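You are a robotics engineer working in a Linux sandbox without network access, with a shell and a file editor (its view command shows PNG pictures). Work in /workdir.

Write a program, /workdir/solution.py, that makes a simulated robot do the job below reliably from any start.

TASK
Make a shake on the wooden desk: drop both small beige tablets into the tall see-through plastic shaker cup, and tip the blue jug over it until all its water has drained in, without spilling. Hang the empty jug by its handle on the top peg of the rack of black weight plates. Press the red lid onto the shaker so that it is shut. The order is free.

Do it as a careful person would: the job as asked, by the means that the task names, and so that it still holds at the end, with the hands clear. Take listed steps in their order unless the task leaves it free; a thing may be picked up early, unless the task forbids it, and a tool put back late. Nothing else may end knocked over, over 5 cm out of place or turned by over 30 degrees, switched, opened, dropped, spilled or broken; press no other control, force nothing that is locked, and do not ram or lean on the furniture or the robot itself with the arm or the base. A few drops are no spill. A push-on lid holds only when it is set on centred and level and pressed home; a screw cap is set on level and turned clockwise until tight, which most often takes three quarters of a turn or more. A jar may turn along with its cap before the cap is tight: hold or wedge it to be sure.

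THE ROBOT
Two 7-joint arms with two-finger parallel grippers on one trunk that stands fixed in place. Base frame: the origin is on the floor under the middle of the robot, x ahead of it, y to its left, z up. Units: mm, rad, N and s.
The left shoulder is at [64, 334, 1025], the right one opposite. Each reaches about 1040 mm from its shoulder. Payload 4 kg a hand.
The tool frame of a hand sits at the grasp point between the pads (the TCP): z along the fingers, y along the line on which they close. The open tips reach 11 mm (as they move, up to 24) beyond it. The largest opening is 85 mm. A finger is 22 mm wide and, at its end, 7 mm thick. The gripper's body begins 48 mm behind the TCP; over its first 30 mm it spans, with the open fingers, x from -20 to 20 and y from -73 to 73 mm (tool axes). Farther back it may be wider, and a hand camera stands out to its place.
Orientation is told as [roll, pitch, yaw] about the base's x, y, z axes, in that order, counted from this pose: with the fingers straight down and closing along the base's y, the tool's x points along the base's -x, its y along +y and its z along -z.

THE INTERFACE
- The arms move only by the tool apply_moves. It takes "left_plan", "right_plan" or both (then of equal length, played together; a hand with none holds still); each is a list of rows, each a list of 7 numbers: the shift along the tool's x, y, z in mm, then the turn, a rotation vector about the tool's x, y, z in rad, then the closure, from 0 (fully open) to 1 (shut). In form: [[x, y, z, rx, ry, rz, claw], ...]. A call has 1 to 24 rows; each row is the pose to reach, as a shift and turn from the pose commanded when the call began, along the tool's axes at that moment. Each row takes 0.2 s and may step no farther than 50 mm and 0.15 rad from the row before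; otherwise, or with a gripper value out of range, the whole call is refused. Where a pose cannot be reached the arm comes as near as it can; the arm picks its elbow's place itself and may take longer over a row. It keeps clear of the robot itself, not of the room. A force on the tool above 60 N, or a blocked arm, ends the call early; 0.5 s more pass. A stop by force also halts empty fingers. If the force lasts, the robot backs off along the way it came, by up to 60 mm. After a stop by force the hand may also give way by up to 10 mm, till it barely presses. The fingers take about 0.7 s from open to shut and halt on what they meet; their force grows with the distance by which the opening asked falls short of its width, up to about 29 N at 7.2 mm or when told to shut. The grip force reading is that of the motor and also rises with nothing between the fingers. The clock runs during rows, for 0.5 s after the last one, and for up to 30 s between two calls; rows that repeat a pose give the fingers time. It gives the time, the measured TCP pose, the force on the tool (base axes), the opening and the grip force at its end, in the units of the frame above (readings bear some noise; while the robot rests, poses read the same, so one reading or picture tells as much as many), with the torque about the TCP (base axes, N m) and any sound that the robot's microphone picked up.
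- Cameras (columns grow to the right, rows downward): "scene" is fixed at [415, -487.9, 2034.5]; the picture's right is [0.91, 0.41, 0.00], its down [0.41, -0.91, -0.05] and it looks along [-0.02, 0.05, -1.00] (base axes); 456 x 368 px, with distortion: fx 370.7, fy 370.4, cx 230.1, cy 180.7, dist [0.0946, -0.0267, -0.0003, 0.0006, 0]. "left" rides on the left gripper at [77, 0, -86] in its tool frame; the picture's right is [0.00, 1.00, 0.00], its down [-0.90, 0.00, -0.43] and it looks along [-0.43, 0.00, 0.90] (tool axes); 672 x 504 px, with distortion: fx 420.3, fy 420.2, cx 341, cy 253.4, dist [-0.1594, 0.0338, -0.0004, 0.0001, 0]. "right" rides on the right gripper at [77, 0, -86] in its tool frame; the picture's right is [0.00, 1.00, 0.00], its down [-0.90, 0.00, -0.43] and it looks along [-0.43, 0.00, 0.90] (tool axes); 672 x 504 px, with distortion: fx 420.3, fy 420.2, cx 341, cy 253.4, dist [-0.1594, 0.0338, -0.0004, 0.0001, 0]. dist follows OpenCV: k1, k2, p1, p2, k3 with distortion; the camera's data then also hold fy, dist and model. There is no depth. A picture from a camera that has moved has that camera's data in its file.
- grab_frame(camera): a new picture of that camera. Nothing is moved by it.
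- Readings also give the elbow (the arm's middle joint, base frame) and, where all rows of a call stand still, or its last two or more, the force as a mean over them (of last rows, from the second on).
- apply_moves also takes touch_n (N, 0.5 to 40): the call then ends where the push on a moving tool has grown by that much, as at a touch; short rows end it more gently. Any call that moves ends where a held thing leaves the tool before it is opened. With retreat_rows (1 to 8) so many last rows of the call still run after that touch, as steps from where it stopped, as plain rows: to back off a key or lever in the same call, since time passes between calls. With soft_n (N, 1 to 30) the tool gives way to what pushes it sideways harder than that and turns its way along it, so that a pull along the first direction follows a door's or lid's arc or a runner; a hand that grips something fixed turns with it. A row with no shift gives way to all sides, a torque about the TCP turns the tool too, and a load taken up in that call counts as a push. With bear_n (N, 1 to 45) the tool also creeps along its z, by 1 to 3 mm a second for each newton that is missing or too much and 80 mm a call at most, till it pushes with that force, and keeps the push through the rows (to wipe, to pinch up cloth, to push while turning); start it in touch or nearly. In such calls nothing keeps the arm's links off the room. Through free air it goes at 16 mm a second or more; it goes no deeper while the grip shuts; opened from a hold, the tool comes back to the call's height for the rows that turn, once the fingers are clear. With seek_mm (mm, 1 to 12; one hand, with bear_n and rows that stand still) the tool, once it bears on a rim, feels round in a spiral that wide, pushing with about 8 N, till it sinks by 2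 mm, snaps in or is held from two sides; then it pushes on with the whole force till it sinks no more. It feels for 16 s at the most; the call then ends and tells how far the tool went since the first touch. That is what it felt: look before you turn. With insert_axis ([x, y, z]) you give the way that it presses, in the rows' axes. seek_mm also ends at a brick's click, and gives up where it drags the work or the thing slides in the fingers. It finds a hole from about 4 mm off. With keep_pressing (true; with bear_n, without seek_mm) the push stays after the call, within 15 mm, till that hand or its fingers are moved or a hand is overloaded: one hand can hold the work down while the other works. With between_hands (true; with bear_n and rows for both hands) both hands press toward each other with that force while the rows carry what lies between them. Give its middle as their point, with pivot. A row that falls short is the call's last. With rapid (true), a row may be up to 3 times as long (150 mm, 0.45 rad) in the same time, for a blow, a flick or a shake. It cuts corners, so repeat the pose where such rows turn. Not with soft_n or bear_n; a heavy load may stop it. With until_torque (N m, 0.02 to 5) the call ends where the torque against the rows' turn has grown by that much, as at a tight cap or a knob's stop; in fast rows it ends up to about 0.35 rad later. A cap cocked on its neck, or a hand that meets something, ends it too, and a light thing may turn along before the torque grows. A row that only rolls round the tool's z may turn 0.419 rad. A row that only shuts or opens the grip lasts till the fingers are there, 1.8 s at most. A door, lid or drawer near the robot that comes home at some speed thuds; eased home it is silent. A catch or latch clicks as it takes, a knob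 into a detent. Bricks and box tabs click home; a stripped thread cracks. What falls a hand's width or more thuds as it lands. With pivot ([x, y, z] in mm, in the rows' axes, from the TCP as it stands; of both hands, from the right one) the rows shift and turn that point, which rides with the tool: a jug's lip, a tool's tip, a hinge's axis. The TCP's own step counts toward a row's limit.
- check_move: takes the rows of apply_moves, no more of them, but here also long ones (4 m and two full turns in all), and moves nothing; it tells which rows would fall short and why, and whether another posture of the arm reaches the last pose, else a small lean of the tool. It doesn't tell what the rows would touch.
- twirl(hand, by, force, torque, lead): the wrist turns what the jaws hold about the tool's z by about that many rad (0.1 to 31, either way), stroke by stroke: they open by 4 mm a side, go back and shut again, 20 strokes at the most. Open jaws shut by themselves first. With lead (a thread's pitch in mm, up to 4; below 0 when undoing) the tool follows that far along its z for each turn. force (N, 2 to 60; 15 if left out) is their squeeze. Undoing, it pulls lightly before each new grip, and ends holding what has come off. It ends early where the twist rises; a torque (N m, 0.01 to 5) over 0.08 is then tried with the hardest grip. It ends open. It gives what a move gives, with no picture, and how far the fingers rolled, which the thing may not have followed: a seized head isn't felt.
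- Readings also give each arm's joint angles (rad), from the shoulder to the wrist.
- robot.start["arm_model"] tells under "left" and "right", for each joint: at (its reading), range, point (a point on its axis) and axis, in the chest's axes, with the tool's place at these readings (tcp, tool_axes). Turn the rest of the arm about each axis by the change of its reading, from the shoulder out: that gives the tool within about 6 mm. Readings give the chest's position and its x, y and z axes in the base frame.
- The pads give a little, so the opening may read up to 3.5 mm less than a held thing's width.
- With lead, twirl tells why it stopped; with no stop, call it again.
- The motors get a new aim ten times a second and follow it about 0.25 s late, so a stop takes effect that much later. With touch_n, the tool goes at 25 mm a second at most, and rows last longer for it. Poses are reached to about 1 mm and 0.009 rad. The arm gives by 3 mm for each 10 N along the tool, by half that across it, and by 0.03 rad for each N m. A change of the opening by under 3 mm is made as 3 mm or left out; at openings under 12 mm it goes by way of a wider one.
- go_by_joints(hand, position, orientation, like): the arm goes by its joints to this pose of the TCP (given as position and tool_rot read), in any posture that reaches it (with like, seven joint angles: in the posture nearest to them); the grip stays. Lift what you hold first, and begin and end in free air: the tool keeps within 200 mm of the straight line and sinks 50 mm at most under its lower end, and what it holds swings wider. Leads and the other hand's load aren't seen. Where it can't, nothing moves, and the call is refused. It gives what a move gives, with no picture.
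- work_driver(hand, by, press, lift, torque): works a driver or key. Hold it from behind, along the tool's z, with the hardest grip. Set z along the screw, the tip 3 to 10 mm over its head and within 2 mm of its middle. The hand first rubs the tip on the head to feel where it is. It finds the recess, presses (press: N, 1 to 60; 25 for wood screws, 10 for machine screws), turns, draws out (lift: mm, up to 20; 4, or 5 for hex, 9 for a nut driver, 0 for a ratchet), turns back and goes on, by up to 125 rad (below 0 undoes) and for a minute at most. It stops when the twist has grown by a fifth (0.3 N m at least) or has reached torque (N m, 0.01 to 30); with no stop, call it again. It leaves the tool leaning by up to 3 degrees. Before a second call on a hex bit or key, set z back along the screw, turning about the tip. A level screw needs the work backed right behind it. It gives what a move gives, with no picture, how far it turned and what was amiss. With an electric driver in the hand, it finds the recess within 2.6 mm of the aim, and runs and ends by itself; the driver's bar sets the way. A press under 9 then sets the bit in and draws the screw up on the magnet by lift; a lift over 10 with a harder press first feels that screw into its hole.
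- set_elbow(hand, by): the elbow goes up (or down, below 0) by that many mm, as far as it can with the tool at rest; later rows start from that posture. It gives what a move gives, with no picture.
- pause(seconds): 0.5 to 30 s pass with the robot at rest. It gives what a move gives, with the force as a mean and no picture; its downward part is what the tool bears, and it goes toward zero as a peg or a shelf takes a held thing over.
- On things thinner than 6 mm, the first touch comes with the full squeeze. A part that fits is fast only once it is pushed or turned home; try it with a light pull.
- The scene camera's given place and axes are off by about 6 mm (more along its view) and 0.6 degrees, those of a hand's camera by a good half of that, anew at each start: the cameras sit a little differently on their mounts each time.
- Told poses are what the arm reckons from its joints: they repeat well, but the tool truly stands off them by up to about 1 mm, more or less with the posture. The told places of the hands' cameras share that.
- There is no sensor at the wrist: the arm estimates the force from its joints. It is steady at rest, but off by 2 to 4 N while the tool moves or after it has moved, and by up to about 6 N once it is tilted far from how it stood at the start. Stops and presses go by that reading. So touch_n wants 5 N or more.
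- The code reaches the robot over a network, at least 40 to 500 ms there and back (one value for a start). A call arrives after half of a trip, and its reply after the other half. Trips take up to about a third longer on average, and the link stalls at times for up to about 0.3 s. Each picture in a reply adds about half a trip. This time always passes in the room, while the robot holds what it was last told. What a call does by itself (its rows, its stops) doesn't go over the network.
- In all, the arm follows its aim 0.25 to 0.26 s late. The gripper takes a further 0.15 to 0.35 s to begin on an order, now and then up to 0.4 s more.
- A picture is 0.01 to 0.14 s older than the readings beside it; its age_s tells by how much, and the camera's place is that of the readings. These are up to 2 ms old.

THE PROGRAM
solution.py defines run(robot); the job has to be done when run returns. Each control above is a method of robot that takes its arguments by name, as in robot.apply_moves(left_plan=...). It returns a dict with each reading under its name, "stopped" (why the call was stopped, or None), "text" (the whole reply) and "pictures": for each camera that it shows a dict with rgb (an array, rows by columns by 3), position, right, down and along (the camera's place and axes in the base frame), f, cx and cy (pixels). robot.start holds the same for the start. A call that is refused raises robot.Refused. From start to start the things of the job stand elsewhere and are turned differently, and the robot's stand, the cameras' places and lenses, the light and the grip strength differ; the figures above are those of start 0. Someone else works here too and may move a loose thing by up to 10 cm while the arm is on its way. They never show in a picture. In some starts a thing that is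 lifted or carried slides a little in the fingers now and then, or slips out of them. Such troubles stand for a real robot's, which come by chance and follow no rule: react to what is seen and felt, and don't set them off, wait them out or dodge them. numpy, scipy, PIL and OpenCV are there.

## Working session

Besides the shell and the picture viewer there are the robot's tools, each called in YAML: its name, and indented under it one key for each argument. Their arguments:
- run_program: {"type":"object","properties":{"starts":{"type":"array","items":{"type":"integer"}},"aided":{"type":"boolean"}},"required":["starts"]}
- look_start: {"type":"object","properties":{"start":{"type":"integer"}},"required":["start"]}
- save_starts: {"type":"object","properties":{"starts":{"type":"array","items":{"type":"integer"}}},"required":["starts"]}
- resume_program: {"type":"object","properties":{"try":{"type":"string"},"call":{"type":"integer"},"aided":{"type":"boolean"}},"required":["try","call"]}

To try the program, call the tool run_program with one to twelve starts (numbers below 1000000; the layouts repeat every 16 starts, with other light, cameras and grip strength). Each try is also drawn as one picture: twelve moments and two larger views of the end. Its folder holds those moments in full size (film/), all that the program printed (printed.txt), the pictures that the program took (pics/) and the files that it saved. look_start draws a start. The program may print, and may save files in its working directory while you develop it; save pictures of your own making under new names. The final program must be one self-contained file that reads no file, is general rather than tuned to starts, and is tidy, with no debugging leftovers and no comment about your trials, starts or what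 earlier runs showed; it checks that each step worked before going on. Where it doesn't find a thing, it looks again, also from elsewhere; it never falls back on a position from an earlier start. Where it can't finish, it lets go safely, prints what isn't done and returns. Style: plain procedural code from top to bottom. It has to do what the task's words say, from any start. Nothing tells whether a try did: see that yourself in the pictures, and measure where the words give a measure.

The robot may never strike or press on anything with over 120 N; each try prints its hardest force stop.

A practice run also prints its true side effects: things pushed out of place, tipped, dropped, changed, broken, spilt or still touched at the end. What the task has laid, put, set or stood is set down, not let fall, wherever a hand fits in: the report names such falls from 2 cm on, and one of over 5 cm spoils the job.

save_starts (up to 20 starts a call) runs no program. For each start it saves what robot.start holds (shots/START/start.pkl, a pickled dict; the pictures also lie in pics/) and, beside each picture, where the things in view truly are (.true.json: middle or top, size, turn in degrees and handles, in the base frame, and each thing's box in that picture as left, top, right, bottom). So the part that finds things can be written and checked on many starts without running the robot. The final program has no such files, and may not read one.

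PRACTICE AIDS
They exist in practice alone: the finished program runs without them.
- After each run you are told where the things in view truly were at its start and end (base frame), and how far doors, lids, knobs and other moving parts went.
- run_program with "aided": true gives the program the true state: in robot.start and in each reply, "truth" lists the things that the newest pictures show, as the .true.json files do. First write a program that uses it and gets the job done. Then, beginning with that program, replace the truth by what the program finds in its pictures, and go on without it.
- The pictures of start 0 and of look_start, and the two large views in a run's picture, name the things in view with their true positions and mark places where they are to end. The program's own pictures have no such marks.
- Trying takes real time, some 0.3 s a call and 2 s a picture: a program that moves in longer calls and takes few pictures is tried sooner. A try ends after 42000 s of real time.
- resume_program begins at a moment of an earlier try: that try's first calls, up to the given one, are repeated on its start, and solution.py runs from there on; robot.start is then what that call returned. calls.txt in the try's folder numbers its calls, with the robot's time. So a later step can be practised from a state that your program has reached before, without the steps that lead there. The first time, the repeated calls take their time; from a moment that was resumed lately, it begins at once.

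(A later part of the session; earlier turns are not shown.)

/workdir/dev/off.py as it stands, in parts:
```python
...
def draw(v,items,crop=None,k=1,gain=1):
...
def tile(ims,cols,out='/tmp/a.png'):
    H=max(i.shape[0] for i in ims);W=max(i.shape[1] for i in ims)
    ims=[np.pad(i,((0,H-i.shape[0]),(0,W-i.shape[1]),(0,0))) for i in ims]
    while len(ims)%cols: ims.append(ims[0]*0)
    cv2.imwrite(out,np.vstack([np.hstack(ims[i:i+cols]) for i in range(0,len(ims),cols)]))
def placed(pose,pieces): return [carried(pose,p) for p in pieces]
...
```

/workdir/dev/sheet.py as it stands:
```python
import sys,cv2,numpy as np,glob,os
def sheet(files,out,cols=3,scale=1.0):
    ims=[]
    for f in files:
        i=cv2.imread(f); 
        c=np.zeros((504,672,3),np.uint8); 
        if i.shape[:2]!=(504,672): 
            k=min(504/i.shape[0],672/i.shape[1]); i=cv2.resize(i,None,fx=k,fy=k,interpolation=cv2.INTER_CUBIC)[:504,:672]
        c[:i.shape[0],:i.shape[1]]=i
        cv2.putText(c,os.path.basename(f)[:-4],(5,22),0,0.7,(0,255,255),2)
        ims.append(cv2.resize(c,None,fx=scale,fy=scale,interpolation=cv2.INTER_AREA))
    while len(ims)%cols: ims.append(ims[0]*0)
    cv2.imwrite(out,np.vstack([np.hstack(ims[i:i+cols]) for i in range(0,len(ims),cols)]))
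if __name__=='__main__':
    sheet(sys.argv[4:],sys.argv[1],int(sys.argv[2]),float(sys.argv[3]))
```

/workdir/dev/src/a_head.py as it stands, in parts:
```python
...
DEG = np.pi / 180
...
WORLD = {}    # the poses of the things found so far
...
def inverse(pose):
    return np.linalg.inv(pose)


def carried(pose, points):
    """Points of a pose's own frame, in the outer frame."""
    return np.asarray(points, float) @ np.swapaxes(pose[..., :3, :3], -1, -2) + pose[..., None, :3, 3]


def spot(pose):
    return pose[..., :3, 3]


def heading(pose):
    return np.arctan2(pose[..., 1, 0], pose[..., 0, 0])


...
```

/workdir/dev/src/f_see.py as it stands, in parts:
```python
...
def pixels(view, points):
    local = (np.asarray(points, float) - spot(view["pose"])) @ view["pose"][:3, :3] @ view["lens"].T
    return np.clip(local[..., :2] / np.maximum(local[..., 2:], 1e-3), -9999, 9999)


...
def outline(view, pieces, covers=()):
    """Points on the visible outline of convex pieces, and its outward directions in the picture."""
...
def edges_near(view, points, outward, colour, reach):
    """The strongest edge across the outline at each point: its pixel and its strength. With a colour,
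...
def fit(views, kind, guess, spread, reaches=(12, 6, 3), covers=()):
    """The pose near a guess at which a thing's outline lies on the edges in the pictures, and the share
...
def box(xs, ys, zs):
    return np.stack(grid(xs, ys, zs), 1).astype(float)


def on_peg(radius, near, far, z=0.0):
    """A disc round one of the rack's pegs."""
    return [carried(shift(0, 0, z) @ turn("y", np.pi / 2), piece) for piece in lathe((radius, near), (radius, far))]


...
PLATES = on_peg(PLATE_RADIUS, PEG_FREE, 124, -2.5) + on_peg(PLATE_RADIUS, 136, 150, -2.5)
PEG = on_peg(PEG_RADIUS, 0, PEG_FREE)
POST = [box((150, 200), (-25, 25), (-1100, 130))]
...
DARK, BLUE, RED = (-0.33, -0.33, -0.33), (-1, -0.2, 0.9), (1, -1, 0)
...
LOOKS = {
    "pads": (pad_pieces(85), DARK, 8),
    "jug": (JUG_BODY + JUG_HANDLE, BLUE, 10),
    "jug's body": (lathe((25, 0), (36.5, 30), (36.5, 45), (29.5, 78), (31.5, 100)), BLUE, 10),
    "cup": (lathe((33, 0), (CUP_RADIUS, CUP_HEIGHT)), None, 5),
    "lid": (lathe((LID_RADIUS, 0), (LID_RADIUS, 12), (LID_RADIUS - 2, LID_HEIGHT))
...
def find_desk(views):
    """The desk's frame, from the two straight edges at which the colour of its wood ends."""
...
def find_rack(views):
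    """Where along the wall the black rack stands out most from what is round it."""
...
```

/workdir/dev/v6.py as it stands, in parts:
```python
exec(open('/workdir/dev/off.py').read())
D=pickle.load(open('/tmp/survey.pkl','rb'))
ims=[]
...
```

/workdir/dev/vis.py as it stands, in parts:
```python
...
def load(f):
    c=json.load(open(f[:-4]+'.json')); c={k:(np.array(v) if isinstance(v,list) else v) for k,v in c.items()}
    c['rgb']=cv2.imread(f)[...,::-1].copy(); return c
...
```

View /tmp/a.png

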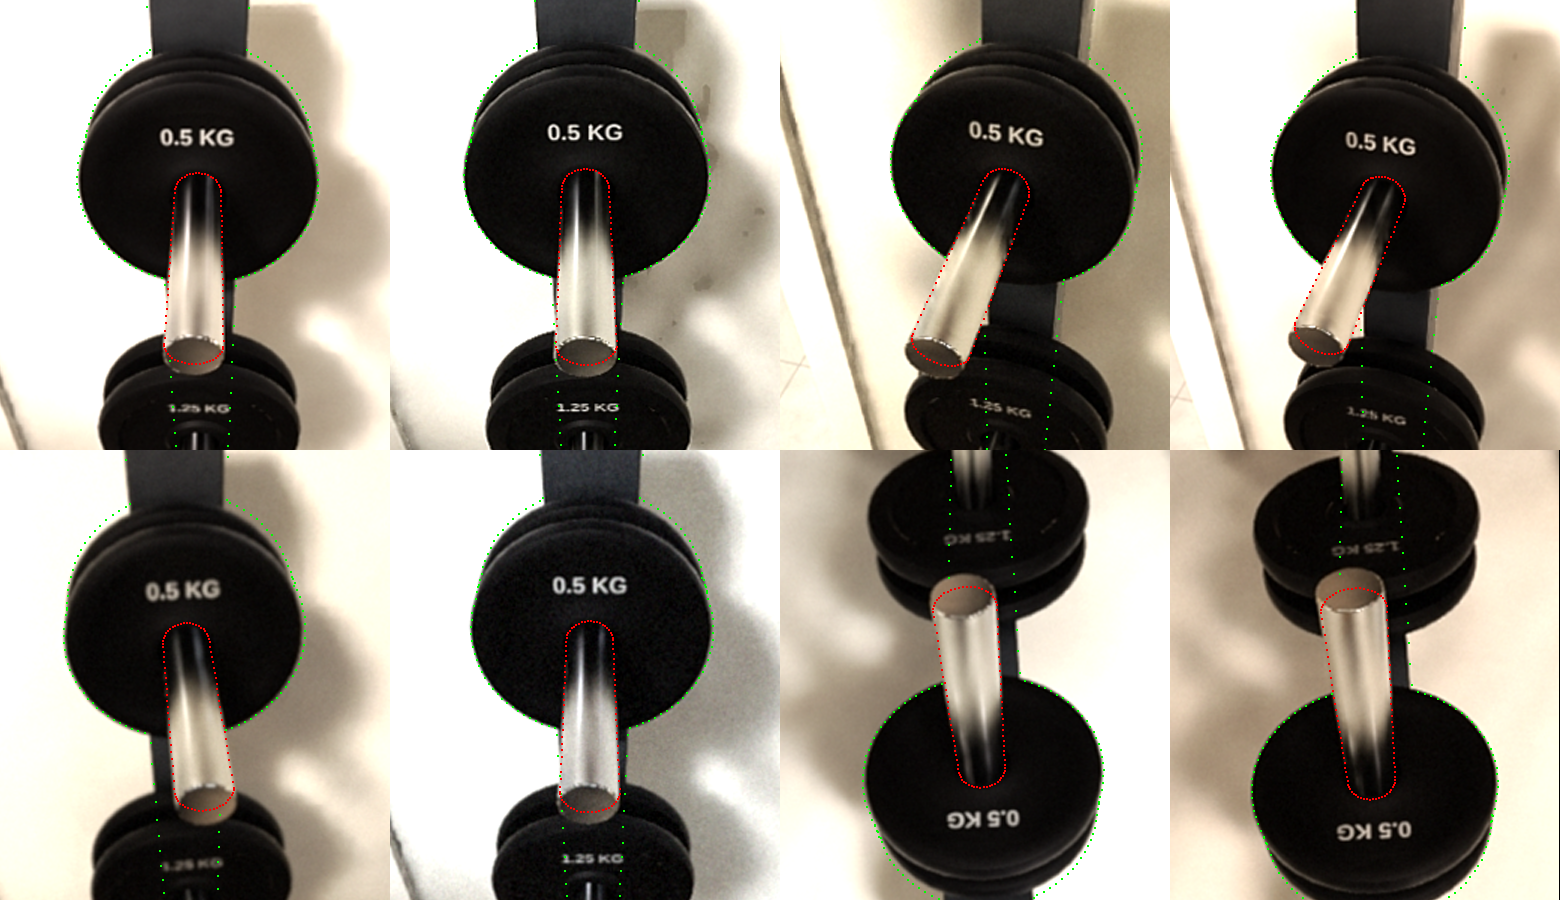

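```bash
cd /workdir; cat > dev/v7.py <<'E'
exec(open('/workdir/dev/off.py').read())
D=pickle.load(open('/tmp/survey.pkl','rb'))
RV=[(V[[k for k in V if k[0]>0][3]],W['rack']) for V,W in D.values()]
ims=[]
for v,R in RV:
    c=pixels(v,carried(R,[(60,0,0)]))[0]
    ims.append(draw(v,[(outline(v,placed(R,PLATES+POST),placed(R,PEG))[0],(0,255,0)),(outline(v,placed(R,PEG))[0],(0,0,255))],(c[0]-100,c[1]-150,c[0]+100,c[1]+130),2,1.5))
tile([ims[i] for i in (0,2,4,7)],4)
def shapes(p): return on_peg(p[0],p[1],p[2],p[3])+[box((150,200),(-p[4],p[4]),(40,130))]
def score(p):
    s=0
    for v,R in RV:
        pts,out=outline(v,placed(R,shapes(p)),placed(R,PEG))
        f,st=edges_near(v,pts,out,DARK,8); m=((pixels(v,pts)-f)*out).sum(1)[st>8]
        s+=np.mean(np.minimum(m**2,9))
    return s/len(RV)
from scipy.optimize import minimize
r=minimize(score,[65,110,148,-2.5,25],method='Nelder-Mead',options=dict(initial_simplex=np.array([65,110,148,-2.5,25])+np.vstack([np.zeros(5),np.eye(5)*2]),maxfev=250));print(r.x,r.fun,score([65,110,150,-2.5,25]))
E
python3 dev/v7.py 2>&1 | grep -v Warn
```

```text
[ 63.69 111.49 148.67  -1.64  24.28] 3.5019693410381962 4.950918156271284
```

View /tmp/a.png

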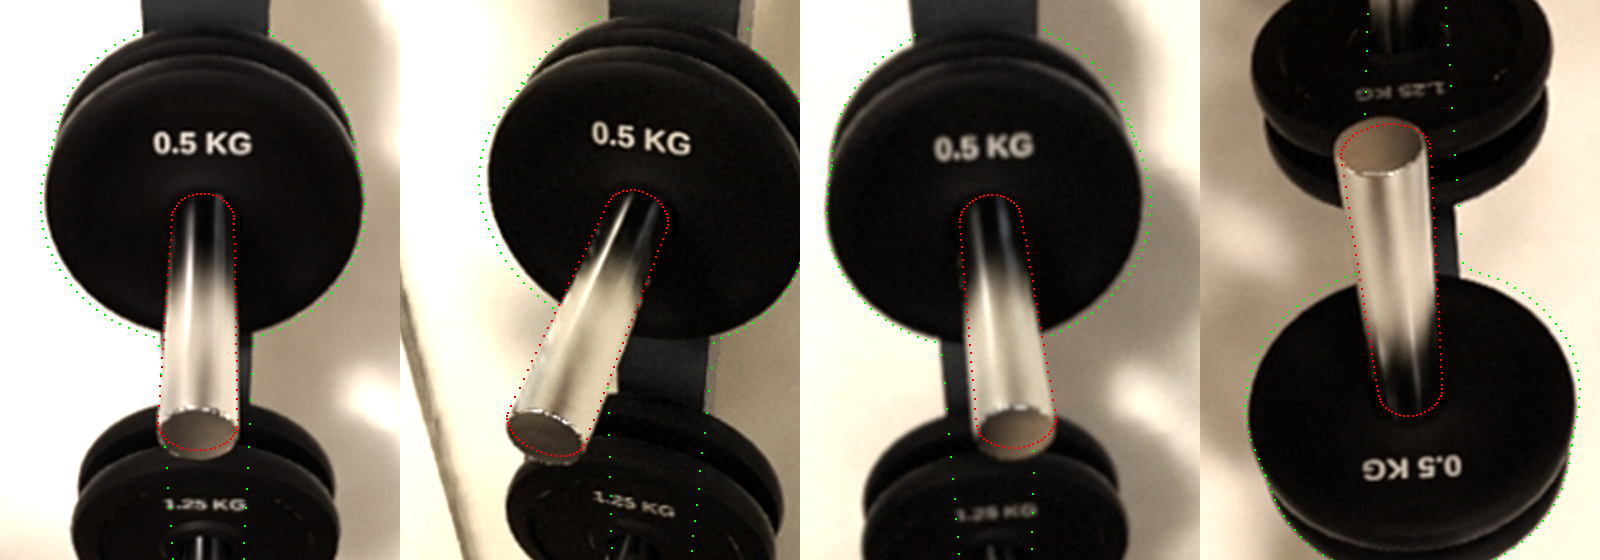

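```bash
cd /workdir; cat > dev/v7.py <<'E'
exec(open('/workdir/dev/off.py').read())
D=pickle.load(open('/tmp/survey.pkl','rb'))
RV=[(V[[k for k in V if k[0]>0][3]],W['rack']) for V,W in D.values()]
def shapes(p): return on_peg(p[0],p[1]-3,p[1]+3,p[3])+on_peg(p[0],p[2]-3,p[2]+3,p[3])
def score(p):
    s=0
    for v,R in RV:
        pts,out=outline(v,placed(R,shapes(p)),placed(R,PEG+[box((150,200),(-27,27),(40,130)),box((150,200),(-27,27),(-300,-200))]))
        f,st=edges_near(v,pts,out,DARK,8); m=((pixels(v,pts)-f)*out).sum(1)[st>8]
        s+=np.mean(np.minimum(m**2,16))
    return s/len(RV)
from scipy.optimize import minimize
x0=np.array([64.5,118,140,-1.5])
r=minimize(score,x0,method='Nelder-Mead',options=dict(initial_simplex=x0+np.vstack([np.zeros(4),np.eye(4)*2]),maxfev=200));print(r.x,r.fun)
LOOKS['plates']=(shapes(r.x),DARK,6)
for (V,W) in D.values():
    s=[V[k] for k in V if k[0]==0];ks=[k for k in V if k[0]>0]
    WORLD['desk']=find_desk([V[k] for k in ks[:2]]); g=find_rack(s);v=V[ks[3]]
    p1,s1=fit([v],'plates',g,(15,15,0,0,0,0),(30,15,6,3),placed(g,PEG))
    p2,s2=fit([v],'peg',p1,(3,3,0,0,0,0),(6,3,3))
    e=lambda p:np.append(spot(inverse(W['rack'])@p),heading(inverse(W['rack'])@p)/DEG)
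    print('rack',e(g),e(p1),round(s1,2),e(p2),round(s2,2))
E
python3 dev/v7.py 2>&1 | grep -v Warn; python3 dev/sheet.py /tmp/a.png 4 0.6 runs/006_start3/pics/0{18,21,24,26,29,31,34,36,39,42,46,53}_right.png
```

```text
[ 64.95 118.18 142.18  -3.12] 3.655154026798726
rack [ 5.79  0.01  0.   -0.1 ] [-0.28 -0.3   0.   -0.1 ] 0.9 [-4.25 -0.16  0.   -0.1 ] 0.75
rack [-16.21   0.14   0.    -0.1 ] [ 0.89  0.13  0.   -0.1 ] 0.84 [-3.1   0.01  0.   -0.1 ] 0.64
rack [ 7.84 -0.18  0.    0.1 ] [-0.19 -1.57  0.    0.1 ] 0.79 [-3.55 -1.21  0.    0.1 ] 0.6
rack [-17.78  -7.     0.    -0.  ] [-2.52  5.42  0.   -0.  ] 0.8 [-5.55  4.13  0.   -0.  ] 0.55
rack [-14.57   1.96   0.     0.1 ] [-1.38  0.69  0.    0.1 ] 0.63 [-5.07  0.89  0.    0.1 ] 0.63
rack [2. 3. 0. 0.] [ 0.97 -2.51  0.    0.  ] 0.77 [-3.26 -1.83  0.    0.  ] 0.67
rack [-15.98  -0.29   0.    -0.  ] [-2.15 -0.58  0.   -0.  ] 0.78 [-4.63 -0.19  0.   -0.  ] 0.59
rack [ 7.81  3.    0.   -0.  ] [ 2.29 -0.44  0.   -0.  ] 0.7 [ 0.31 -0.96  0.   -0.  ] 0.42
```

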